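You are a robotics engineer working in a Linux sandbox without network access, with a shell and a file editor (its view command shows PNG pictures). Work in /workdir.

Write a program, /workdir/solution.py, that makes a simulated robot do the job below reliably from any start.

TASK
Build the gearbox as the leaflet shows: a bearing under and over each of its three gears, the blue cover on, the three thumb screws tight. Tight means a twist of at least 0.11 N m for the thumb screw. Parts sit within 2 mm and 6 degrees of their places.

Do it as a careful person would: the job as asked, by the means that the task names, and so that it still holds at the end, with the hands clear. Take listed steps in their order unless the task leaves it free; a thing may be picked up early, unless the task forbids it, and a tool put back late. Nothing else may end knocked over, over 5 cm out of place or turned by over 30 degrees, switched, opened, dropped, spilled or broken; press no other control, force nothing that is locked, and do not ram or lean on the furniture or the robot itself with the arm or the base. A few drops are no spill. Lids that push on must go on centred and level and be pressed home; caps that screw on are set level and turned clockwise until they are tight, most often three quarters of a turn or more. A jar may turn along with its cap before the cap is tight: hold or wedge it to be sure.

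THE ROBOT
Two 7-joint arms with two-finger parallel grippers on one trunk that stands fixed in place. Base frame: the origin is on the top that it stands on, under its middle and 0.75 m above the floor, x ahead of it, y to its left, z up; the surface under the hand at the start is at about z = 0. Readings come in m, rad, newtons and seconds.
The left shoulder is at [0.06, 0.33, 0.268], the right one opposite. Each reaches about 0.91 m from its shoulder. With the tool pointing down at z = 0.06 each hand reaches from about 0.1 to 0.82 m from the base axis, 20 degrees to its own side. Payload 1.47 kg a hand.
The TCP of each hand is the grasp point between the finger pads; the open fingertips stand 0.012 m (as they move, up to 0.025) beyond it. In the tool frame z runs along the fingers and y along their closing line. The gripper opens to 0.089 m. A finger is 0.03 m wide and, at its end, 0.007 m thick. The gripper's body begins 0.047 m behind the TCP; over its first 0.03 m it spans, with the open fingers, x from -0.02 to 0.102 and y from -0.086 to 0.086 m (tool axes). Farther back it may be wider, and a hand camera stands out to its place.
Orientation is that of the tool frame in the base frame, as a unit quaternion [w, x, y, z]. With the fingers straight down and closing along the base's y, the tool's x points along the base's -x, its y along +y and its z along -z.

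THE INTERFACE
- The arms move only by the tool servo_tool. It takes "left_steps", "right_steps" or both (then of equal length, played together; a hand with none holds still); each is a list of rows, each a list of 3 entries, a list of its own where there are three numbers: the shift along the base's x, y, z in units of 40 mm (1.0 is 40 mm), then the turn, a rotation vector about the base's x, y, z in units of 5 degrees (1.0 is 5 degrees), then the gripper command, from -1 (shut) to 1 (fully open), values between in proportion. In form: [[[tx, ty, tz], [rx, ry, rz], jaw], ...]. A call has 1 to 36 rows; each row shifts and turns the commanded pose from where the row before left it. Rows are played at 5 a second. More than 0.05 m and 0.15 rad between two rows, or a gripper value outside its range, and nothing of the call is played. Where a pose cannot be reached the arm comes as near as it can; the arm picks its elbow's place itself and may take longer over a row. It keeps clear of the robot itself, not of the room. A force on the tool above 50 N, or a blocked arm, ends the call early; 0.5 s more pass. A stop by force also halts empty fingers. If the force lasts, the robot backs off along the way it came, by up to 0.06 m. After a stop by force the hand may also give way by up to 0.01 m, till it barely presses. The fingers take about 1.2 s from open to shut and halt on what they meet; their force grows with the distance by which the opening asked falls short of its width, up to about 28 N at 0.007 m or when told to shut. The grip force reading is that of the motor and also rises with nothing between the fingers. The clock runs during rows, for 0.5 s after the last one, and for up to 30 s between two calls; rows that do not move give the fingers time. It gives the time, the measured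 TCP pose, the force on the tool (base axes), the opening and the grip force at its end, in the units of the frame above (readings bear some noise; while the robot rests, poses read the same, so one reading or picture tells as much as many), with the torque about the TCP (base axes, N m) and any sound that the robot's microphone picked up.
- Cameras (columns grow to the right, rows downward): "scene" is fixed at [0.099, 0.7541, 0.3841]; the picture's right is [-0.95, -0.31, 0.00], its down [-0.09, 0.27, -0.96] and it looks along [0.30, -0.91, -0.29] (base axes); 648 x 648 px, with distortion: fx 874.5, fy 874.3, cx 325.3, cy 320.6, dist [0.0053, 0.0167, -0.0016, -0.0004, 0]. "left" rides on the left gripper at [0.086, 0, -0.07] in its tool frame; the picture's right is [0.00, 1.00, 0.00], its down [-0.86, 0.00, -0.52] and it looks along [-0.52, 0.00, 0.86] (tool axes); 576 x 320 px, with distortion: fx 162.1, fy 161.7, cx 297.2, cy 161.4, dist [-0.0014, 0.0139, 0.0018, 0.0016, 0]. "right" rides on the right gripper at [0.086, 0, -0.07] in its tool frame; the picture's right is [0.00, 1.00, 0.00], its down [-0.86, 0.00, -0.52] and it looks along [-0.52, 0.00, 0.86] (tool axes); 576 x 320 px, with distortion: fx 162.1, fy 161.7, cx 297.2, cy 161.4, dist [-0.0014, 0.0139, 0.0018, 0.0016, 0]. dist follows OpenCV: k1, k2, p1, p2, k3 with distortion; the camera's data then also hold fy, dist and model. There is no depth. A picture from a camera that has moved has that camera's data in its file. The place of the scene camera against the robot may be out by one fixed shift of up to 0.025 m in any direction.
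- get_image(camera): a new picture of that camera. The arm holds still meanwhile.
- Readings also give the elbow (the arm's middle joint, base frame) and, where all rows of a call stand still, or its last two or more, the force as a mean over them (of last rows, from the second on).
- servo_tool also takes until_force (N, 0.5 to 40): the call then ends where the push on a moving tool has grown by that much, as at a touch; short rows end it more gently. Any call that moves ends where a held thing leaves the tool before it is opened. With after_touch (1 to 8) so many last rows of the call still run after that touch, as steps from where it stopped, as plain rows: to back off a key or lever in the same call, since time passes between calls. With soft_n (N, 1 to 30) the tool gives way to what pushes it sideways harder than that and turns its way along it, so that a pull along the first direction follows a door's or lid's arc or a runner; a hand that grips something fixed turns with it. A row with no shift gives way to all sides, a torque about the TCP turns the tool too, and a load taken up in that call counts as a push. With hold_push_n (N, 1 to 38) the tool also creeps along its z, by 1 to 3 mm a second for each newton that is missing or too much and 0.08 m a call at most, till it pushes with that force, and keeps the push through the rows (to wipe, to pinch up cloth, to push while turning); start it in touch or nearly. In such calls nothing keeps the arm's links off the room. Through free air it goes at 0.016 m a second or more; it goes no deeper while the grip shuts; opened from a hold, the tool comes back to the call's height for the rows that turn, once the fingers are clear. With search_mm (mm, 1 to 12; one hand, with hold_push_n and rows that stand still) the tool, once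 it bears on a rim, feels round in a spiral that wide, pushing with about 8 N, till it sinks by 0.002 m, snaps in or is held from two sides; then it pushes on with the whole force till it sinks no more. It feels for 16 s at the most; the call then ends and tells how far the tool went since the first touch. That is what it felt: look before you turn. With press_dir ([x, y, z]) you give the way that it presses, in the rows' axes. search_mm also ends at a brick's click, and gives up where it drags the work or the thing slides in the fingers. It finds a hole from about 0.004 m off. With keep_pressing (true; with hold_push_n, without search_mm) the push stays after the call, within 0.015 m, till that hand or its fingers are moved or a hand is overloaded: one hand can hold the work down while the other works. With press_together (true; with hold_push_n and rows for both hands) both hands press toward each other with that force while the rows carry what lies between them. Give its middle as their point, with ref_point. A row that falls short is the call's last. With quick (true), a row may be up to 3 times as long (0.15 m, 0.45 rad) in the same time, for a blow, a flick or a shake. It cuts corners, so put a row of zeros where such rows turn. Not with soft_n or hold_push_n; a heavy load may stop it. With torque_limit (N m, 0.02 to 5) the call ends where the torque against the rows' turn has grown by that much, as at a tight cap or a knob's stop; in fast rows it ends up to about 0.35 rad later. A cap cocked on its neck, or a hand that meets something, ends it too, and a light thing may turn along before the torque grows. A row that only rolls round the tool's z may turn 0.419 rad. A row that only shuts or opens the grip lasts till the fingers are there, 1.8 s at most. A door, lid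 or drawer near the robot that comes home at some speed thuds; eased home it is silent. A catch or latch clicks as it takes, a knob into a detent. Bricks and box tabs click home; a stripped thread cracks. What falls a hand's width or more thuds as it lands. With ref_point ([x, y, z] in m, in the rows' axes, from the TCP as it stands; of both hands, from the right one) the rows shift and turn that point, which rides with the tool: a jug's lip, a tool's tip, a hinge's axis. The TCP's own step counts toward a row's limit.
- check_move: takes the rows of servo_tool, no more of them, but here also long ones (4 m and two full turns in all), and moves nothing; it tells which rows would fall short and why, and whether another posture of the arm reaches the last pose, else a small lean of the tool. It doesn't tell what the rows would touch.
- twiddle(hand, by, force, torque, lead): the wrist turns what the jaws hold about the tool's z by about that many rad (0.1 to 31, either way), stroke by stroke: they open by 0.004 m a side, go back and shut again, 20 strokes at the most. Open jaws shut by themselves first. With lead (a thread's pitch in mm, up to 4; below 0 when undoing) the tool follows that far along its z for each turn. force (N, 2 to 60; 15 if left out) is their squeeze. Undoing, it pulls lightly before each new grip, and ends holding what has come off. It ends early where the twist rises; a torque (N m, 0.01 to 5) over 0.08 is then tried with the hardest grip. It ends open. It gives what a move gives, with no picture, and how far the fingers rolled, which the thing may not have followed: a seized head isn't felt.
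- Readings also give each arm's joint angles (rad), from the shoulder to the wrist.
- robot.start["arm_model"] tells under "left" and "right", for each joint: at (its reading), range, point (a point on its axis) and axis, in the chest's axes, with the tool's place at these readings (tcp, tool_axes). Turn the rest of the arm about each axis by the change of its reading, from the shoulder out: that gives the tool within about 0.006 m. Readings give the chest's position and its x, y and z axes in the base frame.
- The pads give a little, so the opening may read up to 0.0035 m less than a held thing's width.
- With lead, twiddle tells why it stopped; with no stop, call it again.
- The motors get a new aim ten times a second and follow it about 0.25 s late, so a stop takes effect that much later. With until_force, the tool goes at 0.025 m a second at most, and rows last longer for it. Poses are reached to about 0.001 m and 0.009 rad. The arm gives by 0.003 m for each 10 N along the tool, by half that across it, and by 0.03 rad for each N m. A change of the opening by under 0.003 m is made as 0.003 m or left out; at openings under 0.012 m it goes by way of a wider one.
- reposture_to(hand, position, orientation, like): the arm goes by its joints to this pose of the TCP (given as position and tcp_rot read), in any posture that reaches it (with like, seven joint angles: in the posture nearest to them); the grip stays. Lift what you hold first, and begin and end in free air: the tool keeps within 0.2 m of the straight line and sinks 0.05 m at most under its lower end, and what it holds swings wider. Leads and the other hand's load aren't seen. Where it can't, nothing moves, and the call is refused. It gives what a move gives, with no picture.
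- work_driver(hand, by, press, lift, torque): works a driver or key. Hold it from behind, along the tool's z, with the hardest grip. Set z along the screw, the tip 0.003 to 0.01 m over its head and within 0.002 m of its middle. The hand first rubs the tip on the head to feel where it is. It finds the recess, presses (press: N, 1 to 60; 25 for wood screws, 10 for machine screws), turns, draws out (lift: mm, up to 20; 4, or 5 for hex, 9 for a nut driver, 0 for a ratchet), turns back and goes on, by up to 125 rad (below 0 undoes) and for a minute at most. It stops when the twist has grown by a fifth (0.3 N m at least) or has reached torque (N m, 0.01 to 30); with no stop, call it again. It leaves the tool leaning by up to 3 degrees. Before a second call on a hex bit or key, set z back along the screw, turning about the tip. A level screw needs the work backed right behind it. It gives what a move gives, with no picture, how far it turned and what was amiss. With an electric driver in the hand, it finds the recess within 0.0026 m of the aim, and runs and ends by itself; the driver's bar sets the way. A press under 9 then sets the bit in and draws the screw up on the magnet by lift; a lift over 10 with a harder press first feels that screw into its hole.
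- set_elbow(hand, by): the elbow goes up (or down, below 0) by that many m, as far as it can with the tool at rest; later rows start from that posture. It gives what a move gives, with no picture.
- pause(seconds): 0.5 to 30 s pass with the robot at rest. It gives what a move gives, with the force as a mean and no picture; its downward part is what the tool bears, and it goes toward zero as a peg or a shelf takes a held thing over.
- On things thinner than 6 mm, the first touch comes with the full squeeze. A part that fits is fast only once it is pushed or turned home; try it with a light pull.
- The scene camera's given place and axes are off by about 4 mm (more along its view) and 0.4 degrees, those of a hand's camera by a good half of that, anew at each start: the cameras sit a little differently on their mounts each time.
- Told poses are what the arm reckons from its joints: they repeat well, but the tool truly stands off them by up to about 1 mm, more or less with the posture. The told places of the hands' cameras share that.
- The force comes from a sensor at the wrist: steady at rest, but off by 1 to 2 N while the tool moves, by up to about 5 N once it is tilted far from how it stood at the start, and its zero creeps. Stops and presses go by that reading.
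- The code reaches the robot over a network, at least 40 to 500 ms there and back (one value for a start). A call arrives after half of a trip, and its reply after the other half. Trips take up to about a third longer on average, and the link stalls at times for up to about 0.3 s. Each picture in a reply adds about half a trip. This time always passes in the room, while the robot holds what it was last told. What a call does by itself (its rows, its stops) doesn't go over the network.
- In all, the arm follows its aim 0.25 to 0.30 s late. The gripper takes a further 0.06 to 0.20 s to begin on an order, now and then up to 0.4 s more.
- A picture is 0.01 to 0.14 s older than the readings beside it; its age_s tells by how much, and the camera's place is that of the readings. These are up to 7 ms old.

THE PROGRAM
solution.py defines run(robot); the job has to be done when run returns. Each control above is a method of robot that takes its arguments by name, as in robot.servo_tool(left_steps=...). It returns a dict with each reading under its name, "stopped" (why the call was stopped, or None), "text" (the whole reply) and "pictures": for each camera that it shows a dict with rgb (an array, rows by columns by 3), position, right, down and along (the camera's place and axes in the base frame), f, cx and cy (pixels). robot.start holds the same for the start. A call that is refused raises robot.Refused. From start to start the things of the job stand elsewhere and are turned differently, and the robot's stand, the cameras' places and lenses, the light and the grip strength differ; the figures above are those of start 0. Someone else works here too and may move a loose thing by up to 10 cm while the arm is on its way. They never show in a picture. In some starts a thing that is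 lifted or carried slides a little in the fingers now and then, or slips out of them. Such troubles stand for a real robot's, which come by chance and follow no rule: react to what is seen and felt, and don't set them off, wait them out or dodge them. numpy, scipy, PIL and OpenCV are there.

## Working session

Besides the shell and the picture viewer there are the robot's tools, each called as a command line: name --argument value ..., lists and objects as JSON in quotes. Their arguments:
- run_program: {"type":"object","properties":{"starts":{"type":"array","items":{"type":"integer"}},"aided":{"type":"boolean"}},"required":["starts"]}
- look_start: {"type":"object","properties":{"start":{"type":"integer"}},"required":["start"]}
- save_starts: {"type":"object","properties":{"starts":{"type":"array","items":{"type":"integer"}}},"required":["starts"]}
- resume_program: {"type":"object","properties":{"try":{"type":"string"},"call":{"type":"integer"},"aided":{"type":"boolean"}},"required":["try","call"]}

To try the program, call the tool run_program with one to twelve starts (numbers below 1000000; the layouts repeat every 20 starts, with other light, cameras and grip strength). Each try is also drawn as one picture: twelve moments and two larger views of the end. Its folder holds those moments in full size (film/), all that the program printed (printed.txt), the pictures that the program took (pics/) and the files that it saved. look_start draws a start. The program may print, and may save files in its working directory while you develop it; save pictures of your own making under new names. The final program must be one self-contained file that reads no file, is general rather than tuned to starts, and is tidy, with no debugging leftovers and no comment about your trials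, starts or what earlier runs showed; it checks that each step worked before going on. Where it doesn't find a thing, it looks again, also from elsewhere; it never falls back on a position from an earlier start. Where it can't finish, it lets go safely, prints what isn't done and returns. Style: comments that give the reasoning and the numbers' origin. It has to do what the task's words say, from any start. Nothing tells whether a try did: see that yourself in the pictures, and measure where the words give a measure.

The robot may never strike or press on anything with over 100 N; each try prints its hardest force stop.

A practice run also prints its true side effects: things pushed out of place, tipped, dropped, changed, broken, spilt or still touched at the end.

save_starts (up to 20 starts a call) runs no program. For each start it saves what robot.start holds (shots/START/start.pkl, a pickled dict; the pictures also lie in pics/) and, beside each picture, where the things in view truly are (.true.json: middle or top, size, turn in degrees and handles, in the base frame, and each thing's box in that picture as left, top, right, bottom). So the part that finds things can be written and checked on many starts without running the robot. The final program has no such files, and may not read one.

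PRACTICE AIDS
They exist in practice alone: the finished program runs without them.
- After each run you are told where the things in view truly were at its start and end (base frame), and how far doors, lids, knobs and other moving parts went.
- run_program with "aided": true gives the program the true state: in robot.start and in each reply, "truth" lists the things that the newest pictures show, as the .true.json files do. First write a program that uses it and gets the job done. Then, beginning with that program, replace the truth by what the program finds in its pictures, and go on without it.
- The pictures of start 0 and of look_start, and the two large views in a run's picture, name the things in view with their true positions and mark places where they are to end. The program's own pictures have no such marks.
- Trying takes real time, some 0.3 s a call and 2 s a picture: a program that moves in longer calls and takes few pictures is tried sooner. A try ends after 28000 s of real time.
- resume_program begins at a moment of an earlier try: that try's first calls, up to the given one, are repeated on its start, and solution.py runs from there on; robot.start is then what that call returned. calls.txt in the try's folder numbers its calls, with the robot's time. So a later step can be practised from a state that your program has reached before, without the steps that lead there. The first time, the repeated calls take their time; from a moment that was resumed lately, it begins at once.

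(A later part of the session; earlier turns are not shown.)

```bash
cd /workdir && ls && wc -l src/*.py && cat build.sh wrap.py exp/parts.py && cat src/10_geometry.py src/20_shapes.py
```

```text
build.sh
dev.py
dv.py
ev_rec.py
exp
exp_base.py
exp_base2.py
mos.py
pics
runs
shots
solution.py
src
start0
view
wrap.py
  122 src/10_geometry.py
  179 src/20_shapes.py
  204 src/30_vision.py
   64 src/40_room.py
  224 src/50_arm.py
  192 src/60_finding.py
   71 src/65_grips.py
  190 src/70_bench.py
  216 src/80_handling.py
  111 src/90_job.py
 1573 total
#!/bin/bash
# build.sh [exp/file.py]  -> solution.py (with the dev wrapper if an experiment is named)
cd /workdir
if [ -n "$1" ]; then cat src/*.py wrap.py "$1" > solution.py; else cat src/*.py > solution.py; fi
python3 -c "import ast;ast.parse(open('solution.py').read())" && wc -l solution.py

# ======================= development wrapper (not part of the final program)
import pickle as _pk, time as _tm, traceback as _tb
np.set_printoptions(suppress=True, precision=2, linewidth=220)
LOG = dict(views=[], notes=[], calls=[])
class _Robot:
    def __init__(s, r): s._r = r; s.start = r.start; s.Refused = r.Refused; s.n = 0; s.t = 0; s.wall = {}; s.base = 0
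    def __getattr__(s, name):
        f = getattr(s._r, name)
        def call(**kw):
            t0 = _tm.time(); out = f(**kw); s.n += 1
            s.wall[name] = s.wall.get(name, 0) + _tm.time() - t0
            s.t = out.get('time', s.t)
            if name != 'get_image': LOG['calls'].append(dict(n=s.n + s.base, name=name, kw=kw, text=out['text'] if name == 'check_move' else None, out={k: v for k, v in out.items() if k not in ('pictures', 'truth', 'text')}))
            ex = [l for l in out['text'].split('\n') if not l.startswith(('left', 'right', 'chest', 'time', 'head pan', 'stops so far'))] if name not in ('get_image', 'check_move') else []
            ex = [l.replace("the force on the tool changed by as much as was asked; the commanded pose now lies on the row's line, as far along as the tool got", 'TOUCH') for l in ex]
            if ex and ex != ['x'] and not (len(ex) == 1 and 'TOUCH' in ex[0]): print('   #%d %s:' % (s.n + s.base, name), ' | '.join(ex)[:500], file=TR, flush=True)
            return out
        return call
TR = open('trace.txt', 'w')
def say(*a): print('#%d t%.0f' % (ROBOT.n + ROBOT.base, ROBOT.t), *a, file=TR, flush=True)
_snap = Arm.snap
_last = []
def _flush():
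    for v in _last:
        LOG['views'].append(dict(call=v.call, side=v.side, opening=v.opening, p=v.pose.p, R=v.pose.R, p0=v.before.p, R0=v.before.R, mp=v.mount.p, mR=v.mount.R, reg=v.registered, tag=getattr(v, 'tag', ''),
                focal=v.focal, centre=v.centre, lens=v.lens, free=cv2.imencode('.png', (v.free * 255).astype(np.uint8))[1].tobytes()))
    _last.clear()
def _logged_snap(arm):
    _flush()
    v = _snap(arm); v.call = ROBOT.n + ROBOT.base; v.side = arm.side; v.opening = arm.opening; v.before = v.pose; v.mount = arm.mount
    _last.append(v); return v
Arm.snap = _logged_snap
def dump():
    _flush(); _pk.dump(LOG, open('log.pkl', 'wb'))
def wrapped(main):
    def run(robot):
        global ROBOT
        ROBOT = _Robot(robot); t0 = _tm.time()
        try: main(ROBOT)
        except Exception as e: _tb.print_exc(file=TR); TR.flush(); print('EXC', repr(e)[:150])
        finally:
            dump(); print('calls', ROBOT.n, 'sim', ROBOT.t, 'wall %.0f' % (_tm.time() - t0), 'cpu %.0f' % _tm.process_time(), {k: round(v) for k, v in ROBOT.wall.items()})
    return run
def _f(x): return round(float(x), 2) if isinstance(x, (float, np.floating)) else '%s/%.0f' % (np.degrees(x[0][:2]).round(), x[1]) if isinstance(x, tuple) and len(x) == 2 and isinstance(x[0], np.ndarray) else x
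def trace(*a): say(*map(_f, a))
_SH = {s.name: s for s in KIT + [LOWER_HALF]}
def _P(p): return (p.p, p.R)
def _T(t): return t and (t.shape.name, _P(t.pose), t.score)
def _U(t): return t and Thing(_SH[t[0]], Pose(*t[1]), t[2])
def checkpoint(b, k):
    LOG['notes'].append(dict(k=k, call=ROBOT.n + getattr(ROBOT, 'base', 0), busy=b.busy.side, housing=_T(b.housing), loose=[_T(t) for t in b.loose], built=[_T(t) for t in b.built],
        arms=[dict(frame=_P(a.frame), mount=_P(a.mount), foot=a.foot, error=a.error, asked=a.asked, load=_T(a.load), reply={k: v for k, v in a.reply.items() if k not in ('pictures', 'truth', 'arm_model')}) for a in b.arms]))
    say('=== checkpoint', k); dump()
def restore(robot, run, k):
    c = [n for n in _pk.load(open('/workdir/runs/%s/log.pkl' % run, 'rb'))['notes'] if n['k'] == k][-1]
    robot.start = _pk.load(open('/workdir/shots/0/start.pkl', 'rb')); robot.base = c['call']
    b = Bench(robot); b.housing = _U(c['housing']); b.loose = [_U(t) for t in c['loose']]; b.built = [_U(t) for t in c['built']]
    for a, d in zip(b.arms, c['arms']):
        a.frame, a.mount, a.foot, a.error, a.asked, a.load = Pose(*d['frame']), Pose(*d['mount']), d['foot'], d['error'], d['asked'], _U(d['load']); a.read(d['reply'])
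        if a.side == c['busy']: b.busy = a
    return b
def main(robot):
    b=Bench(robot); b.prepare()
    for t in b.loose:
        if 'bearing' not in t.shape.name: trace(t.shape.name,t.middle+b.arms[0].frame.inverse().p,t.pose.axis,t.score)
    for k,step in enumerate(STEPS[:12]):
        checkpoint(b,k); fit_part(b,step)
    checkpoint(b,12)
run=wrapped(main)
"""Builds the gearbox in the order of its leaflet.

The cutting mat on the parts board carries a 10 mm grid.  Every hand picture is registered to
that grid, so the camera, the hand and the parts are all known in one frame, the board's, free
of the errors of the camera mount and of the arm.  Parts are found by fitting their outlines
to several pictures.  They are put in by feel, and each is checked in place before the next.

Lengths are in mm and angles in degrees.  The board's frame has its origin under the board's
middle at table level, x toward the leaflet, y to the robot's left and z up.
"""
import copy
import functools
import itertools
import re

import cv2
import numpy as np
from scipy import ndimage
from scipy.spatial.transform import Rotation

X, Y, Z = np.eye(3)
HAND_DOWN = np.diag([-1.0, 1.0, -1.0])  # fingers down, closing along y, camera toward -x


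class Setback(Exception):
    """An attempt did not work out; the step may be tried again."""


class Stuck(Exception):
    """The job cannot be carried on."""


# ------------------------------------------------------------------------------- geometry

def unit(v):
    return v / np.maximum(np.linalg.norm(v, axis=-1, keepdims=True), 1e-9)


def turn(axis, degrees):
    return Rotation.from_rotvec(np.multiply.outer(np.radians(degrees), axis)).as_matrix()


def rotation_vector(R):
    return Rotation.from_matrix(R).as_rotvec()


def angle_between(a, b):
    return np.degrees(np.arccos(np.clip(unit(a) @ unit(b), -1, 1)))


def swing(a, b):
    """The shortest rotation that takes direction a to direction b."""
    normal = np.cross(a, b)
    if np.linalg.norm(normal) < 1e-6:
        normal = np.cross(a, X if abs(a[0]) < 0.9 else Y)
    return turn(unit(normal), angle_between(a, b))


def wrap(degrees):
    return (degrees + 180) % 360 - 180


def bearing_of(v):
    return np.degrees(np.arctan2(v[1], v[0]))


def on_circle(degrees):
    a = np.radians(degrees)
    return np.stack([np.cos(a), np.sin(a), 0 * a], -1)


class Pose:
    """A frame's origin p and axes R (as columns).  Calling it maps points out of the frame."""

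    def __init__(self, p=(0, 0, 0), R=None):
        self.p = np.array(p, float)
        self.R = np.eye(3) if R is None else np.array(R, float)

    def __call__(self, points):
        return np.asarray(points) @ self.R.T + self.p

    def __matmul__(self, other):
        return Pose(self(other.p), self.R @ other.R)

    def inverse(self):
        return Pose(-self.p @ self.R, self.R.T)

    def moved(self, by):
        return Pose(self.p + by, self.R)

    def nudged(self, step):
        """Shifted by step[:3] and turned about its origin by step[3:] (radians)."""
        return Pose(self.p + step[:3], Rotation.from_rotvec(step[3:]).as_matrix() @ self.R)

    def step_from(self, other):
        return np.r_[self.p - other.p, rotation_vector(self.R @ other.R.T)]

    @property
    def axis(self):
        return self.R[:, 2]


def stiffness(shift, tilt, axes=np.eye(3)):
    """Information matrix of a pose known to so many mm and degrees along and about `axes`."""
    sigma = np.r_[np.broadcast_to(shift, 3), np.radians(np.broadcast_to(tilt, 3))]
    frame = np.kron(np.eye(2), axes)
    return frame @ np.diag(sigma ** -2.0) @ frame.T


def robust_step(J, miss, weight, prior, off_prior, scale):
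    """Least squares step for J @ step = miss in which misses beyond `scale` count for little."""
    step = np.zeros(6)
    for softness in (3, 2, 1.4, 1, 1):
        w = weight / (1 + ((miss - J @ step) / (scale * softness)) ** 2) ** 2
        step = np.linalg.solve((J.T * w) @ J + prior, (J.T * w) @ miss - prior @ off_prior)
    return step


def peak_offset(left, middle, right):
    """Where a parabola through three samples peaks, in samples from the middle one."""
    return np.clip(0.5 * (left - right) / np.minimum(left - 2 * middle + right, -1e-9), -1, 1)


# --------------------------------------------------------------- the kit and the gripper
# All sizes are those of the kit itself, measured against the mat's grid.

MAT = 16.0                               # height of the board's top
BOARD_HALF = np.array([140.0, 260.0])
DIFF_SEAT, IDLER_SEAT, TOP_SEAT = (0, 28), (0, -11), (0, -35)
BOSSES = [(0, 66), (-33, -30), (33, -30)]
FLOOR, POCKET_RIM, WALL_RIM = 19.0, 23.0, 29.0
SMALL_POSTS = [(-25, -125), (-85, -125), (-25, -175), (-85, -175)]
LARGE_POSTS = [(-85, 130), (-85, 190)]
POST_TOP = 24.0                          # where a bearing rests on its post
# What else is fixed to the board, as x, y, radius, top: the pegs round the housing, three
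# sleeves, three rings, and the posts with their pins.
FIXTURES = ([(s * x, y, 4, 24) for s in (-1, 1) for x, y in ((35.6, 28), (25.3, 53), (21, -56))]
            + [(-95, y, 6.5, 30) for y in (-55, 0, 55)]
            + [(0, 135, 11.5, 21), (85, 135, 9, 21), (-15, 205, 9, 23)]
            + [(x, y, 7.5, 27) for x, y in SMALL_POSTS] + [(x, y, 10, 27) for x, y in LARGE_POSTS])


class Turned:
    """A part that is round about its z axis, with its origin at the middle of its lower end.

    steps are its cylinders (radius, from, to); rings are further circles on its end faces
    (radius, height, +1 if facing up).  A polished part's underside mirrors the ground, so
    that no edge shows there.
    """

    def __init__(self, name, steps, rings=(), polished=False):
        self.name, self.steps, self.polished = name, np.array(steps, float), polished
        self.reversible = len(steps) == 1
        self.length, self.radius = self.steps[:, 2].max(), self.steps[:, 0].max()
        self.middle = Z * self.length / 2
        circles = [(r, h, 0) for r, *ends in steps for h in ends] + list(rings)
        rows = []
        for r, h, facing in circles:
            count = 2 * max(4, int(np.pi * r / 2.2))
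            rows += [(r, a, h, facing) for a in (np.arange(count) + 0.5) * 2 * np.pi / count]
        self.circle_count = len(rows)
        for r, low, high in steps:
            heights = np.linspace(low + 1, high - 1, max(2, int((high - low) / 2.2)))
            rows += [(r, side, h, 0) for side in (-1, 1) for h in heights]
        self.marks = np.array(rows).T
        self.blocks = [np.concatenate([on_circle(np.arange(0, 360, 22.5)) * r + Z * h for h in ends])
                       for r, *ends in steps]
        self.skin = np.concatenate([on_circle(np.arange(0, 360, 90 / np.ceil(r / 2))) * r + Z * h
                                    for r, low, high in steps
                                    for h in np.linspace(low, high, int((high - low) / 4) + 2)])

    def contains(self, points, margin):
        r, h = np.hypot(points[:, 0], points[:, 1])[:, None], points[:, 2:]
        radius, low, high = self.steps.T
        return bool(np.any((r < radius + margin) & (h > low - margin) & (h < high + margin)))

    def outline(self, p, R, eye):
        """Edge points, their tangents and whether `eye` sees them, for a stack of poses."""
        r, a, h, facing = self.marks
        axis = R[:, :, 2]
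        eye_h = np.sum((eye - p) * axis, 1)[:, None]
        across = eye - p - eye_h * axis
        eye_r = np.linalg.norm(across, axis=1)[:, None] + 1e-6
        frame = np.stack([unit(across), np.cross(axis, unit(across)), axis], 1)
        flank = np.arange(len(r)) >= self.circle_count
        a = np.where(flank, a * np.arccos(np.minimum(r / eye_r, 1)), a)
        x, y = r * np.cos(a), r * np.sin(a)
        seen = (facing * (eye_h - h) >= 0) & (~flank | (eye_r > r))
        if self.polished:
            seen &= flank | (x * frame[:, 0, 2:] + y * frame[:, 1, 2:] > -0.2 * r)
        dx, dy, dh = eye_r - x, -y, eye_h - h + 1e-6
        square = dx * dx + dy * dy + 1e-9
        nearest = -(x * dx + y * dy) / square
        for radius, low, high in self.steps + (-0.15, 0.15, -0.15):
            # The line of sight is inside this cylinder from `enter` to `leave`.
            half = np.sqrt(np.maximum(nearest ** 2 - (x * x + y * y - radius ** 2) / square, 0))
            ends = (low - h) / dh, (high - h) / dh
            enter = np.maximum(np.maximum(nearest - half, np.minimum(*ends)), 0)
            leave = np.minimum(nearest + half, np.maximum(*ends))
            seen &= leave <= enter
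        tangent = np.where(flank[:, None], Z, np.stack([-np.sin(a), np.cos(a), 0 * a], -1))
        return np.stack([x, y, h + 0 * x], -1) @ frame + p[:, None], tangent @ frame, seen


class Casing:
    """A half of the housing: loops of edges that face up, and the convex blocks it is made of."""

    reversible = False

    def __init__(self, name, loops, blocks, middle):
        self.name, self.blocks, self.middle = name, blocks, np.array(middle, float)
        self.skin = np.concatenate([(block * t + np.roll(block, 1, 0) * (1 - t))
                                    for block in blocks for t in (0.25, 0.5, 0.75, 1)])
        points, tangents = [], []
        for loop in loops:
            for a, b in zip(loop, np.roll(loop, -1, 0)):
                count = max(1, round(np.linalg.norm(b - a) / 2.5))
                points += [a + (b - a) * (i + 0.5) / count for i in range(count)]
                tangents += [unit(b - a)] * count
        self.points, self.tangents = np.array(points), np.array(tangents)

    def contains(self, points, margin):
        return bool(np.any(np.all((points > self.skin.min(0) - margin) & (points < self.skin.max(0) + margin), 1)))

    def outline(self, p, R, eye):
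        points = self.points @ R.transpose(0, 2, 1) + p[:, None]
        seen = np.sum((eye - points) * R[:, None, :, 2], -1) > 0
        return points, self.tangents @ R.transpose(0, 2, 1), seen


def ring(x, y, radius, z):
    """A polygon whose sides touch the circle, so that their middles lie on it."""
    count = max(10, int(radius * 2.5))
    return on_circle(np.arange(count) * 360 / count) * radius / np.cos(np.pi / count) + (x, y, z)


def wall(inset, z):
    """The housing's outline: two halves of sixteen-sided figures round the outer gears."""
    half = on_circle(np.linspace(0, 180, 9))
    return np.r_[half * (31 - inset) + (*DIFF_SEAT, z), -half * (25 - inset) + (*TOP_SEAT, z)]


def box(x0, x1, y0, y1, z0, z1, spacing=np.inf):
    """Points on a box's faces; without a spacing, its corners."""
    ticks = [np.linspace(a, b, 2 + int(abs(b - a) / spacing)) for a, b in ((x0, x1), (y0, y1), (z0, z1))]
    points = np.array(list(itertools.product(*ticks)))
    return points[np.any((points == (x0, y0, z0)) | (points == (x1, y1, z1)), 1)]


SMALL_BEARING = Turned("small bearing", [(9.5, 0, 7)],
                       [(r, h, f) for r in (5, 6.6, 8) for h, f in ((0, -1), (7, 1))])
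LARGE_BEARING = Turned("large bearing", [(12, 0, 7)],
                       [(r, h, f) for r in (7.5, 9.1, 10.4) for h, f in ((0, -1), (7, 1))])
IDLER_SHAFT = Turned("idler shaft", [(4.7, 0, 23.7)], polished=True)
IDLER_GEAR = Turned("idler gear", [(14.4, 0, 10)],
                    [(r, h, f) for r in (4.9, 12.6) for h, f in ((0, -1), (10, 1))])
DIFF_GEAR = Turned("differential gear", [(7.2, 0, 7), (25.5, 7, 17), (7.2, 17, 32.7)])
TOP_SHAFT = Turned("top shaft", [(4.7, 0, 7), (10.5, 7, 17), (4.7, 17, 29), (3.2, 29, 43.6)],
                   [(8.5, 7, -1), (8.5, 17, 1)])
SCREW = Turned("thumb screw", [(2, 0, 26), (8, 26, 36)], polished=True)

LOWER_HALF = Casing(
    "lower half",
    [wall(0, WALL_RIM), wall(2.5, WALL_RIM)]
    + [ring(*b, r, z) for b in BOSSES for r, z in ((6.25, WALL_RIM), (2.5, WALL_RIM - 0.8))],
    [np.r_[wall(0, MAT), wall(0, POCKET_RIM)]]
    + [np.concatenate([wall(inset, z)[[i - 1, i]] for inset in (0, 2.5) for z in (MAT, WALL_RIM)])
       for i in range(18)]
    + [np.r_[ring(*b, 6.25, MAT), ring(*b, 6.25, WALL_RIM)] for b in BOSSES],
    (0, 6, WALL_RIM))

COVER_TOP = 17.5
HANDLE = (-7, 7, -7.5, 10, COVER_TOP, 32)
COVER = Casing(
    "cover",
    [wall(0, COVER_TOP), ring(*DIFF_SEAT, 7.8, COVER_TOP), ring(*TOP_SEAT, 5.2, COVER_TOP),
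     box(*HANDLE)[[1, 3, 7, 5]]] + [ring(*b, 6.4, COVER_TOP) for b in BOSSES],
    [np.r_[wall(0, 0), wall(0, COVER_TOP)], box(*HANDLE)]
    + [np.r_[ring(*b, 6.4, 0), ring(*b, 6.4, COVER_TOP)] for b in BOSSES],
    (0, 6, COVER_TOP))


def fingertip(opening):
    """How far the fingertips stand beyond the TCP: they swing on 55 mm links."""
    return np.sqrt(55 ** 2 - (opening / 2 - 9) ** 2) - 30.04


def finger_boxes(opening):
    """Each finger's pad and the rib on its back, in the tool frame."""
    tip, half = fingertip(opening), opening / 2
    return [(-width, width, side * half, side * (half + thick), tip - 38, tip - short)
            for side in (-1, 1) for width, thick, short in ((15, 7, 0), (6, 13, 8))]


def hand_boxes(opening):
    """The fingers' links, the gripper's body, the camera and the wrist, in the tool frame."""
    tip, half = fingertip(opening), opening / 2
    links = [(-15, 15, side * inner, side * (half + reach), -60, tip - short)
             for side in (-1, 1) for inner, reach, short in ((half, 20, 32), (10, 41, 56))]
    return links + [(-22, 22, -45, 45, -77, -47), (-38, 38, -52, 52, -160, -70),
                    (38, 104, -22, 22, -110, -57), (-60, 60, -60, 60, -300, -160)]
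```

```bash
cd /workdir && cat src/50_arm.py
```

```text
# -------------------------------------------------------------------------------- the arms

FULLY_OPEN = 88.7
TRAVEL_GAP = 10          # mm kept from everything on the way, beside and below
TALLEST_PART = 56        # less the gap, this still clears a top shaft that stands on the board
PARKED = (330, 470, 330, -90)  # a station beside the board and high above the bin


def upright_hand(yaw):
    """Fingers down, with the camera looking toward the bearing `yaw`."""
    return turn(Z, yaw) @ HAND_DOWN


def lean_and_yaw(R):
    """A hand's orientation as a lean from straight down (a rotation vector) and a yaw."""
    lean = swing(-Z, R[:, 2])
    return rotation_vector(lean), bearing_of(-lean.T @ R[:, 0])


def straight(start, goal, pace=35.0):
    """Poses along a line, no farther apart than a row of servo_tool may be."""
    step = goal.step_from(start)
    count = int(max(np.linalg.norm(step[:3]) / pace, np.linalg.norm(step[3:]) / 0.13)) + 1
    return [start.nudged(step * (i + 1) / count) for i in range(count)]


BALL = np.concatenate([on_circle(np.arange(0, 360, 45)) * np.cos(a) - Z * np.sin(a) for a in (0, 0.5, 1, np.pi / 2)])


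class Joints:
    """An arm's chain of joints in the base frame, to foresee where its links will be."""

    def __init__(self, start, side):
        model, chest = start["arm_model"][side], np.multiply(start["chest position"], 1000)
        self.at, self.range = np.array(model["at"]), np.array(model["range"])
        self.points, self.axes = np.multiply(model["point"], 1000) + chest, unit(np.array(model["axis"]))
        self.tool = Pose(np.multiply(model["tcp"], 1000) + chest,
                         Rotation.from_matrix(np.transpose(model["tool_axes"])).as_matrix())

    def posture(self, angles):
        """A point on each joint's axis, the axes, and the tool's pose."""
        link, points, axes = Pose(), [], []
        turns = Rotation.from_rotvec(self.axes * (angles - self.at)[:, None]).as_matrix()
        for point, axis, R in zip(self.points, self.axes, turns):
            points.append(link(point)), axes.append(link.R @ axis)
            link = link @ Pose(point - R @ point, R)
        return np.array(points), np.array(axes), link @ self.tool

    def toward(self, angles, goal):
        """Like the robot, it reaches a nearby pose with the least motion of the joints."""
        for _ in range(3):
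            points, axes, tool = self.posture(angles)
            J = np.vstack([np.cross(axes, tool.p - points).T, axes.T])
            angles = angles + J.T @ np.linalg.solve(J @ J.T + 1e-6 * np.eye(6), goal.step_from(tool))
        return angles

    def underside(self, angles):
        """Points round the elbow, the forearm and the wrist, which are about 120 mm thick."""
        points, axes, _ = self.posture(angles)
        forearm = points[5] + np.outer((0, 70, 140, 210, 280), unit(axes[4] * (axes[4] @ (points[3] - points[5]))))
        return (np.r_[forearm, points[[3, 6]]][:, None] + BALL * np.reshape((85, 75, 65, 65, 65, 85, 60), (-1, 1, 1))).reshape(-1, 3)


class Arm:
    """One arm with its gripper and its camera.  Its poses are given in the board's frame."""

    def __init__(self, robot, side):
        self.robot, self.side, self.sign = robot, side, 1 if side == "left" else -1
        self.frame = Pose()        # the robot's base as seen from the board
        self.error = np.zeros(6)   # by how much the arm's own reckoning is out just here
        self.asked = FULLY_OPEN    # the opening last asked for
        self.load = None           # the Thing in the fingers, with its pose in the tool frame
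        self.grip = None           # the Grip that holds it
        self.read(robot.start)
        self.mount = self.told.inverse() @ told_camera(robot.start["pictures"][side])
        self.joints = Joints(robot.start, side)
        self.foot = self.joints.points[0] * (1, 1, 0)

    def read(self, reply):
        w, *xyz = reply[self.side + "_tcp_rot"]
        self.told = Pose(np.multiply(reply[self.side + "_position"], 1000),
                         Rotation.from_quat([*xyz, w]).as_matrix())
        self.opening = 1000 * reply[self.side + "_gripper_width"]
        self.angles = np.array(reply[self.side + "_joint angles"])
        self.reply = reply
        return reply["stopped"]

    @property
    def pose(self):
        return (self.frame @ self.told).nudged(self.error)

    def snap(self):
        view = View(self.robot.get_image(camera=self.side)["pictures"][self.side], self.pose @ self.mount)
        for corners in finger_boxes(self.opening) + hand_boxes(self.opening)[:5]:
            view.hide(self.pose(box(*corners)))
        for x, y, _ in self.foot * ((1, 1, 1), (1, -1, 1)):  # bolts there look like parts
            view.hide(self.frame(np.r_[ring(x, y, 68, 0), ring(x, y, 68, 60)]))
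        return view

    def look(self, rough=False):
        """Takes a picture, and corrects the hand's pose by the grid in it."""
        view = self.snap()
        if view.register(rough):
            self.error = (view.pose @ self.mount.inverse()).step_from(self.frame @ self.told)
        return view

    def rows(self, poses, opening):
        jaw = float(np.clip(2 * opening / FULLY_OPEN - 1, -1, 1))
        steps = [b.step_from(a).reshape(2, 3) @ self.frame.R for a, b in zip([self.pose] + poses, poses)]
        return [[(shift / 40).tolist(), (np.degrees(spin) / 5).tolist(), jaw] for shift, spin in steps]

    def play(self, poses, opening=None, **options):
        """Moves through the poses, one row each; gives the reason if the robot stopped early."""
        if opening is not None:
            self.asked = opening
        rows = self.rows(poses, self.asked)
        for i in range(0, len(rows), 36):
            stopped = self.read(self.robot.servo_tool(**{self.side + "_steps": rows[i:i + 36]}, **options))
            if self.load and self.asked == 0 and ("left the tool" in str(stopped) or self.opening < 2):
                lost, self.load = self.load, None
                raise Setback("the %s slipped out of the fingers" % lost.shape.name)
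            if stopped:
                return stopped
        return None

    def foresee(self, poses, relief):
        """Whether the joints allow this way, with the elbow high and the links clear of things."""
        angles, base = self.angles, self.frame.inverse()
        for pose in poses:
            before, angles = angles, self.joints.toward(angles, base @ pose)
            spare = np.minimum(angles - self.joints.range[:, 0], self.joints.range[:, 1] - angles)
            if (np.any((spare < 0.06) & (abs(angles) > abs(before))) or abs(angles - before).max() > 0.45
                    or self.joints.posture(angles)[0][3, 2] < 370
                    or relief.headroom(self.frame(self.joints.underside(angles)), TRAVEL_GAP) < TRAVEL_GAP):
                return False
        return True

    def can_follow(self, poses, relief):
        """Also asks the robot, which knows its own body; it takes 36 rows, so they are thinned out."""
        rows = self.rows(poses[::-1][::len(poses) // 36 + 1][::-1], self.asked)
        return (self.foresee(poses, relief)
                and "fall short" not in self.robot.check_move(**{self.side + "_steps": rows})["text"])

    def raise_elbow(self):
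        """Work with a leaning hand leaves the elbow swung out to one side."""
        if abs(self.joints.posture(self.angles)[1][3, 2]) > 0.4:
            self.read(self.robot.set_elbow(hand=self.side, by=0.2))

    def set_opening(self, opening):
        self.play([self.pose] * 3, opening)

    def shift(self, by, pace=12.0):
        return self.play(straight(self.pose, self.pose.moved(by), pace))

    def settle(self, goal, within=0.3):
        """Friction in the joints leaves each move about 0.5 mm out; small steps take that up."""
        for _ in range(4):
            miss = goal.step_from(self.pose)
            if np.linalg.norm(miss[:2]) < within and abs(miss[2]) < 2 * within \
                    and np.degrees(np.linalg.norm(miss[3:])) < 1.2 * within:
                break
            self.play(straight(self.pose, goal, 8.0) + [goal])

    def polar(self, pose):
        """Reach, azimuth, height, lean and wrist turn; the wrist cannot pass through 0 or 360."""
        out = pose.p - self.frame(self.foot)
        azimuth = bearing_of(out)
        lean, yaw = lean_and_yaw(pose.R)
        here = np.allclose(pose.p, self.pose.p)
        middle = 180 + here * self.sign * np.degrees(self.angles[6])
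        return np.r_[np.linalg.norm(out[:2]), azimuth, pose.p[2], lean, middle + wrap(yaw - azimuth - middle)]

    def sweep(self, start, goal):
        """Poses from start to goal as the arm swings round its foot, never in toward it."""
        a, b = self.polar(start), self.polar(goal)
        span = abs(b - a)
        travel = np.linalg.norm([span[0], np.radians(span[1]) * max(a[0], b[0]), span[2]])
        spin = np.hypot(abs((b - a)[[1, 6]].sum()), np.degrees(np.linalg.norm(span[3:6])))
        count = int(max(travel / 35, spin / 7.3)) + 1
        return [Pose(self.frame(self.foot) * (1, 1, 0) + on_circle(c[1]) * c[0] + Z * c[2],
                     Rotation.from_rotvec(c[3:6]).as_matrix() @ upright_hand(c[1] + c[6]))
                for c in np.linspace(a, b, count + 1)]

    def route(self, start, goal, relief, opening, load):
        """Up, across and down, as low as the things on the way allow: a part that slips out
        of the fingers then does not fall far."""
        across = self.sweep(start, goal)
        points = np.concatenate([*hand_points(round(opening)), *([load.pose(load.shape.skin)] if load else [])])
        fine = [p for a, b in zip(across, across[1:]) for p in straight(a, b, 15.0)]
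        room = min(relief.headroom(p(points), TRAVEL_GAP) for p in [start] + fine)
        if np.linalg.norm((goal.p - start.p)[:2]) > 60:  # something may have been put in the way
            room = min(room, min(p(points)[:, 2].min() for p in (start, goal)) - TALLEST_PART)
        lift = Z * max(0.0, TRAVEL_GAP - room)
        across = [p.moved(lift) for p in across]
        if lift[2] < 1:
            return straight(start, across[1], 45.0) + across[2:] + [goal]
        # The arm trails its rows by 0.3 s; a repeated pose lets it catch up at the corners.
        return (straight(start, across[0], 20.0) + across + [across[-1]]
                + straight(across[-1], goal, 15.0) + [goal])

    def travel(self, goal, relief, opening=None):
        """Goes to a pose in free air; gives whether it got there."""
        widest = self.opening if opening is None else max(self.opening, opening)
        stopped = self.play(self.route(self.pose, goal, relief, widest, self.load), opening)
        miss = goal.step_from(self.pose)
        return not stopped and np.linalg.norm(miss[:3]) < 5 and np.linalg.norm(miss[3:]) < 0.05

    def feel_down(self, depth, force=3.0):
        """Sinks at 5 mm a second, slowly enough to stop gently; gives whether it touched."""
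        return bool(self.play(straight(self.pose, self.pose.moved(-Z * depth), 1.0), until_force=force))

    def azimuth(self, point):
        return bearing_of(point - self.frame(self.foot))

    def station(self, x, y, z, yaw):
        """A pose with the fingers down, given in the base frame for the left arm, mirrored for the right."""
        return self.frame @ Pose((x, y * self.sign, z), upright_hand(yaw * self.sign))

    def refit_mount(self, offset):
        """Takes in that the tool stands `offset` (in its own axes) short of where its camera put it."""
        before = self.pose
        self.mount = Pose().nudged(offset) @ self.mount
        self.error = (before @ Pose().nudged(offset).inverse()).step_from(self.frame @ self.told)
```

```bash
cd /workdir && cat src/90_job.py
```

```text
# -------------------------------------------------------------------------------- the job

class Step:
    """A part, its place in the lower half, how far above it the two first meet, how far short of
    it the part may be let go, the grips for it, and the ways round that the hand may stand."""

    def __init__(self, what, shape, seat, height, engaged, slack, grips, spins=(90, -90)):
        self.what, self.shape, self.place = what, shape, Pose((*seat, height))
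        self.engaged, self.slack, self.spins = engaged, slack, spins
        self.families = [[grip] for grip in grips]


def by_top(width, top, depth, aside=0.0):
    return [Grip(width, Z * top, depth, aside)]


GEARS, UPPER = FLOOR + 7, FLOOR + 17  # bearings are 7 mm high, gears 10 mm
# A lying screw is taken by the head with a corner of the pads, and the hand then swings by 90 degrees.
SCREW_GRIPS = [Grip(16, Z * 31, 4, -10 * np.sign(pitch), pitch) for pitch in (-70, -60, -45, -30, 30, 45, 60, 70)]
STEPS = [
    Step("the top shaft's lower bearing", SMALL_BEARING, TOP_SEAT, FLOOR, 4, 2, by_top(19, 7, 3.2, -6), (-90,)),
    Step("the idler's lower bearing", SMALL_BEARING, IDLER_SEAT, FLOOR, 4, 2, by_top(19, 7, 3.2)),
    Step("the differential's lower bearing", LARGE_BEARING, DIFF_SEAT, FLOOR, 4, 2, by_top(24, 7, 3.2)),
    Step("the idler shaft", IDLER_SHAFT, IDLER_SEAT, FLOOR, 7, 2.5, by_top(9.6, 24, 12)),
    Step("the differential gear", DIFF_GEAR, DIFF_SEAT, FLOOR, 7, 2.5, by_top(14.6, 33, 13)),
    Step("the top shaft", TOP_SHAFT, TOP_SEAT, FLOOR, 7, 2.5, by_top(9.6, 29, 9.5)),
    Step("the idler gear", IDLER_GEAR, IDLER_SEAT, GEARS, 17, 2.5, by_top(27, 10, 5.5)),
    Step("the idler's upper bearing", SMALL_BEARING, IDLER_SEAT, UPPER, 7, 2.5, by_top(19, 7, 5)),
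    Step("the top shaft's upper bearing", SMALL_BEARING, TOP_SEAT, UPPER, 27, 2.5, by_top(19, 7, 5)),
    Step("the differential's upper bearing", LARGE_BEARING, DIFF_SEAT, UPPER, 16, 2.5, by_top(24, 7, 5)),
    Step("the cover", COVER, (0, 0), WALL_RIM, 20, 1.5, [Grip(14, (0, 1.2, 32), 11.5, spin=s) for s in (90, -90)], (0,)),
] + [Step("thumb screw %d" % (i + 1), SCREW, boss, WALL_RIM + COVER_TOP - 9, 9, 3, SCREW_GRIPS, range(0, 360, 15))
     for i, boss in enumerate(BOSSES)]


def seatings(bench, step, grip, relief):
    """The hand's poses, with their costs, in which it can bring a part to its seat."""
    for spin in step.spins:
        tool = grip.tool(bench.housing.pose @ step.place, spin)
        room = hand_room(tool, grip.opening(2.5), relief) if step.shape is SCREW else 2
        if room:
            yield 4 - 2 * room + (angle_between(tool.axis, -Z) / 40) ** 2, tool


def put_in(bench, step, plan):
    """Carries the load to its seat, lowers it onto that and lets go."""
    arm, shape = plan.arm, step.shape
    if not arm.travel(plan.place.moved(Z * (step.engaged + 16)), bench.relief()):
        raise Setback("the hand did not get to the housing")
    view = arm.look()
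    measure_load(arm, view)
    carried = Thing(shape, arm.pose @ arm.load.pose)
    if shape is SCREW:
        cover = bench.housing.pose @ Pose(Z * WALL_RIM)
        hidden = without([view], blocks_of([carried] + [t for t in bench.built if t.shape is SCREW]))
        seen = fit(COVER, cover, hidden, (0.7, 0.7, 0), (0, 0, 0.5))
        trace("cover", seen.p, bearing_of(seen.R[:, 0]), agreement(COVER, seen, hidden), view.registered)
        bench.housing.pose = seen @ Pose(-Z * WALL_RIM)
    else:
        hidden = without([view], blocks_of(bench.built + [carried]))
        bench.housing.pose = fit(LOWER_HALF, bench.housing.pose, hidden, (0.5, 0.5, 0), (0, 0, 0.5))
        trace("housing", bench.housing.pose.p, bearing_of(bench.housing.pose.R[:, 0]), agreement(LOWER_HALF, bench.housing.pose, hidden), view.registered)
    seat = bench.housing.pose @ step.place
    if shape is not COVER:
        held = plan.place @ arm.load.pose
        seat = Pose(seat.p, swing(held.axis, Z) @ held.R)
    goal = seat @ arm.load.pose.inverse()
    if angle_between(goal.axis, plan.place.axis) > 12:
        raise Setback("the %s has turned in the fingers" % shape.name)
    if not feel_home(arm, goal, step.engaged, step.slack):
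        arm.shift(goal.p + Z * (step.engaged + 10) - arm.pose.p, 3.0)
        raise Setback("%s does not go in" % step.what)
    let_go(arm, seat(shape.skin)[:, 2].max() + step.slack)
    return seat


def check_seated(bench, step, seat):
    """Looks at the part from two sides; if it is not in its place, it counts as loose again."""
    shape = step.shape
    if shape is SCREW:  # let go, it drops until it meets the thread
        seat = Pose((*seat.p[:2], WALL_RIM - 1))
    thing = Thing(shape, seat)
    views = bench.close_views(thing.middle, 2, 95.0)
    seen = fit(shape, seat, views, 1.2, 3)
    off = (seen @ Pose(shape.middle)).step_from(seat @ Pose(shape.middle))
    trace("seated", off * (1, 1, 1, 57, 57, 57), agreement(shape, seat, views), agreement(shape, seen, views))
    LOG['notes'].append(dict(k='seated', calls=[v.call for v in views], shape=shape.name, seat=_P(seat)))
    bench.built.append(thing)


def fit_part(bench, step):
    near = None
    for _ in range(8):
        try:
            if bench.busy.load:
                lay_aside(bench, bench.busy)
            thing = bench.find(step.shape, near)
            trace("found", step.what, thing.middle, thing.pose.axis, thing.score)
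            relief = bench.relief(thing)
            plan = plan_move(bench, thing, step.families, lambda grip: seatings(bench, step, grip, relief))
            if not plan:
                rearrange(bench, thing, step.families)
                continue
            take(bench, thing, plan)
            return check_seated(bench, step, put_in(bench, step, plan))
        except Setback as setback:
            print("Again:", setback)
            trace("SETBACK", setback, bench.busy.pose.p)
            near = bench.busy.pose.p
    raise Stuck("%s could not be put in" % step.what)
```

```bash
cd /workdir && cat src/80_handling.py
```

```text
# ------------------------------------------------------------------------------- handling

class Plan:
    """One arm's way to take a thing, seen at `pose`, and to bring it to its goal."""

    def __init__(self, arm, grip, pose, opening, pick, place):
        self.arm, self.grip, self.pose, self.opening, self.pick, self.place = arm, grip, pose, opening, pick, place


def hover(tool, opening, top):
    """The pose backed off from `tool` until the fingers are above the height `top`."""
    lowest = tool(hand_points(round(opening))[0])[:, 2].min()
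    return tool.moved(approach(tool) * max(top - lowest, 0) / approach(tool)[2])


def picks_for(grip, shape, pose, relief):
    """Where the hand can take a part with this grip: cost, opening and pose of the hand."""
    for spin in (0,) if shape is COVER else level_spin(pose) + np.arange(0, 360, 15):
        tool = grip.tool(pose, spin)
        lean, roll = angle_between(tool.axis, -Z), abs(angle_between(tool.R[:, 1], Z) - 90)
        for gap in (5.0, 2.5) if lean < 72 and roll < 35 else ():
            room = hand_room(tool, grip.opening(gap), relief)
            if room:
                yield 4 - 2 * room + 2 * (gap < 5) + (lean / 40) ** 2 + (roll / 12) ** 2, grip.opening(gap), tool
                break


def plan_move(bench, thing, families, placings):
    """The easiest way to take `thing` with a grip out of one of the families, and to bring it to
    one of the hand poses that placings(grip) offers with their costs; None if there is none."""
    shape, relief, options = thing.shape, bench.relief(thing), []
    poses = [thing.pose] + [thing.pose @ Pose(2 * shape.middle, HAND_DOWN)] * shape.reversible
    for pose, family in itertools.product(poses, families):
        for grip in family:
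            picks = list(picks_for(grip, shape, pose, relief))
            places = list(placings(grip)) if picks else []
            for arm in bench.arms if places else ():
                ends = [(cost + strain(arm, tool), arm.polar(tool)[6], tool) for cost, tool in places]
                for cost, opening, pick in picks:
                    cost += grip.cost + strain(arm, pick) + (arm is not bench.busy)
                    wrist = arm.polar(pick)[6]
                    ranked = sorted(((cost + c + abs(w - wrist) / 150, tool) for c, w, tool in ends), key=lambda o: o[0])
                    options += [(c, Plan(arm, grip, pose, opening, pick, tool)) for c, tool in ranked[:6:2]]
            if places:
                break
    top, failed = thing.pose(shape.skin)[:, 2].max(), []
    for cost, plan in sorted(options, key=lambda o: o[0]):
        if len(failed) == 14 or cost > 30:
            break
        if any(f.arm is plan.arm and np.trace(f.pick.R.T @ plan.pick.R) > 2.9
               and np.trace(f.place.R.T @ plan.place.R) > 2.7 for f in failed):
            continue
        arm, above = bench.use(plan.arm), hover(plan.pick, plan.opening, top + 8)
        load = Thing(shape, plan.pick.inverse() @ plan.pose)
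        if arm.can_follow(arm.route(arm.pose, above, relief, plan.opening, None) + straight(above, plan.pick)
                          + arm.route(plan.pick, plan.place, relief, plan.opening, load), relief):
            trace("plan", shape.name, arm.side, cost, len(failed), "pick", lean_and_yaw(plan.pick.R), "place", lean_and_yaw(plan.place.R), plan.opening, plan.grip.width, plan.grip.held(plan.grip.at))
            return plan
        failed.append(plan)
    trace("no plan", shape.name, len(options), len(failed))
    return None


def centred(shape, grip, pose):
    """What a part's pose in the hand becomes as the pads close on it and square it up."""
    if shape is COVER:  # its handle has flat sides
        square = swing(pose.R[:, 0], Y * np.sign(pose.R[1, 0]))
    else:
        square = swing(pose.axis, pose.axis * (1, 0, 1))
    return Pose(pose(grip.at) * (1, 0, 1), square @ pose.R) @ Pose(-grip.at)


def take(bench, thing, plan):
    """Picks a thing up; it is then the arm's load."""
    arm, shape = plan.arm, thing.shape
    above = hover(plan.pick, plan.opening, thing.pose(shape.skin)[:, 2].max() + 8)
    if not arm.travel(above, bench.relief(), plan.opening):
        raise Setback("the hand did not get to the %s" % shape.name)
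    view = arm.look()
    still = fit(shape, thing.pose, [view], (1, 1, 0), 0)
    trace("take", shape.name, still.p - thing.pose.p, agreement(shape, still, [view]), thing.score, view.registered)
    if agreement(shape, still, [view]) < 0.4 * thing.score or np.linalg.norm(still.p - thing.pose.p) > 2.5:
        raise Setback("the %s has moved" % shape.name)
    arm.settle(above, 0.7)
    way = plan.pick.p - above.p
    if arm.play(straight(arm.pose, plan.pick.moved(-unit(way) * 2), 2.5), until_force=5):
        arm.shift(above.p - arm.pose.p)
        raise Setback("the fingers met something beside the %s" % shape.name)
    arm.settle(plan.pick, 0.4)
    arm.set_opening(0)
    trace("gripped", arm.opening, arm.pose.step_from(plan.pick)[:3], arm.reply[arm.side + "_force"])
    if not -2.5 < arm.opening - plan.grip.width < 2.5:
        arm.set_opening(max(plan.opening, arm.opening + 4))
        arm.shift(-way)
        raise Setback("the fingers did not close on the %s as they should" % shape.name)
    bench.loose.remove(thing)
    arm.load = Thing(shape, centred(shape, plan.grip, arm.pose.inverse() @ plan.pose))
    arm.grip = plan.grip
    arm.shift(Z * 12, 3.0)


def measure_load(arm, view):
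    """Sees how the part sits in the fingers.  Between the pads it can only have slid in their
    plane, and have turned about the line along which they close."""
    shape, tool = arm.load.shape, arm.pose
    expected = tool @ arm.load.pose
    near = fit(shape, expected, [view], (0.6, 0.1, 0.5), (0.1, 1.0, 0.1), tool.R)
    slid = fit(shape, expected, [view], (2.0, 0.1, 2.5), (0.1, 7.0, 0.1), tool.R)
    scores = [agreement(shape, pose, [view]) for pose in (expected, near, slid)]
    trace("load", shape.name, arm.opening, np.array(scores), *[((tool.inverse() @ seen @ Pose(arm.grip.at)).step_from(arm.load.pose @ Pose(arm.grip.at)) * (1, 1, 1, 57, 57, 57))[[0, 2, 4]] for seen in (near, slid)], view.registered)
    LOG['notes'].append(dict(k='load', call=view.call, shape=shape.name, tool=_P(tool), load=_P(arm.load.pose), at=arm.grip.at))
    if scores[2] > max(0.35, scores[1] + 0.1):
        arm.load.pose = tool.inverse() @ slid


def let_go(arm, top):
    """Opens the fingers a little and draws them up clear of the height `top`."""
    arm.set_opening(arm.grip.opening(2.5))
    arm.load = None
    arm.shift(hover(arm.pose, arm.opening, top + 10).p - arm.pose.p, 5.0)


def free_spots(relief, near):
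    """The nearest few places on the mat that have 36 mm of room all round."""
    cells = np.array(list(itertools.product(range(-100, 101, 20), range(-220, 221, 20), [MAT])))
    around = np.concatenate([on_circle(np.arange(0, 360, 10)) * r for r in (0, 8, 16, 24, 32)])
    found = []
    for cell in sorted(cells[relief.headroom(cells[:, None] + around, 4) > -0.5], key=lambda c: np.linalg.norm(c - near)):
        if all(np.linalg.norm(cell - other) > 90 for other in found):
            found.append(cell)
    return found[:3]


def release_tilts(thing):
    """How far from upright a part may be let go, and still end up fit to be taken."""
    if thing.shape is SCREW:
        return 90, 105  # its head is the heavy end: it lies, or stands on that
    if thing.shape is TOP_SHAFT and thing.pose.axis[2] < -0.5:
        return 50, 75, 100  # upside down, it is turned over in two goes
    return (0,) if thing.shape in (IDLER_SHAFT, TOP_SHAFT, COVER) else (0, 20, 40, 55)


def resting_places(thing, held, opening, spots, relief):
    """Hand poses, with their costs, at which a part held like this just touches the mat."""
    for tilt, sign in itertools.product(release_tilts(thing), (1, -1)):
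        R = turn(Y, sign * tilt) @ swing(HAND_DOWN @ held.axis, Z) @ HAND_DOWN
        middle, skin = held(thing.shape.middle) @ R.T, held(thing.shape.skin) @ R.T
        tool = Pose(-np.r_[middle[:2], skin[:, 2].min()], R)
        lean = angle_between(tool.axis, -Z)
        if lean < 72 and tool(np.concatenate(hand_points(round(opening))))[:, 2].min() > 1 and (tilt or sign > 0):
            for spot, yaw in itertools.product(spots, range(0, 360, 30)):
                place = Pose(spot, turn(Z, yaw)) @ tool
                if hand_room(place, opening, relief):
                    yield ((tilt - release_tilts(thing)[0]) / 12 + (lean / 40) ** 2
                           + np.linalg.norm(spot - thing.middle) / 150, place)


def set_down(bench, arm, place):
    """Puts the load down on the mat, where it is a loose thing again."""
    if not arm.travel(place.moved(Z * 12), bench.relief()):
        raise Setback("the hand did not get to a free place")
    arm.look()
    arm.settle(place.moved(Z * 8), 0.7)
    arm.feel_down(14, 2.0)
    thing = Thing(arm.load.shape, arm.pose @ arm.load.pose)
    let_go(arm, thing.pose(thing.shape.skin)[:, 2].max())
    bench.loose.append(thing)


def lay_aside(bench, arm):
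    """Gets rid of a load that could not be put in, so that it can be taken afresh."""
    relief, thing = bench.relief(), Thing(arm.load.shape, arm.pose @ arm.load.pose)
    places = resting_places(thing, arm.load.pose, arm.grip.opening(2.5), free_spots(relief, thing.middle), relief)
    ranked = sorted(places, key=lambda o: o[0] + strain(arm, o[1]) + np.linalg.norm(o[1].step_from(arm.pose)[3:]))
    for _, place in ranked[:12]:
        if arm.can_follow(arm.route(arm.pose, place, relief, arm.opening, arm.load), relief):
            return set_down(bench, arm, place)
    raise Stuck("there is no place to put the %s down" % thing.shape.name)


def rearrange(bench, thing, families):
    """Brings a part that lies badly to a free place, the right way up or nearer to it."""
    relief = bench.relief(thing)
    spots = free_spots(relief, thing.middle)
    plan = plan_move(bench, thing, families + any_grips(thing.shape),
                     lambda grip: resting_places(thing, grip.held, grip.opening(2.5), spots, relief))
    if not plan:
        raise Setback("the hands cannot get at the %s" % thing.shape.name)
    take(bench, thing, plan)
    set_down(bench, plan.arm, plan.place)


def feel_home(arm, goal, engaged, slack):
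    """Lowers the load onto its seat, the hand to `goal`; they first meet `engaged` mm higher.
    Gives whether it got to within `slack` mm of there."""
    down = (-Z @ arm.frame.R).tolist()

    def short():
        return arm.pose.p[2] - goal.p[2] > slack

    def show(tag):
        trace("  feel", tag, arm.pose.p - goal.p, arm.reply[arm.side + "_force"], arm.opening)

    arm.settle(goal.moved(Z * (engaged + 2.5)), 0.3)
    show("start")
    for push in ({}, {"hold_push_n": 5}, {"hold_push_n": 8, "search_mm": 3}, {"hold_push_n": 8, "search_mm": 4}):
        if push:
            arm.play([arm.pose] * 2, press_dir=down, **push)
            show(push)
        if short():
            arm.feel_down(arm.pose.p[2] - goal.p[2] + 1)
            show("down")
        if not short():
            return True
    return False
```

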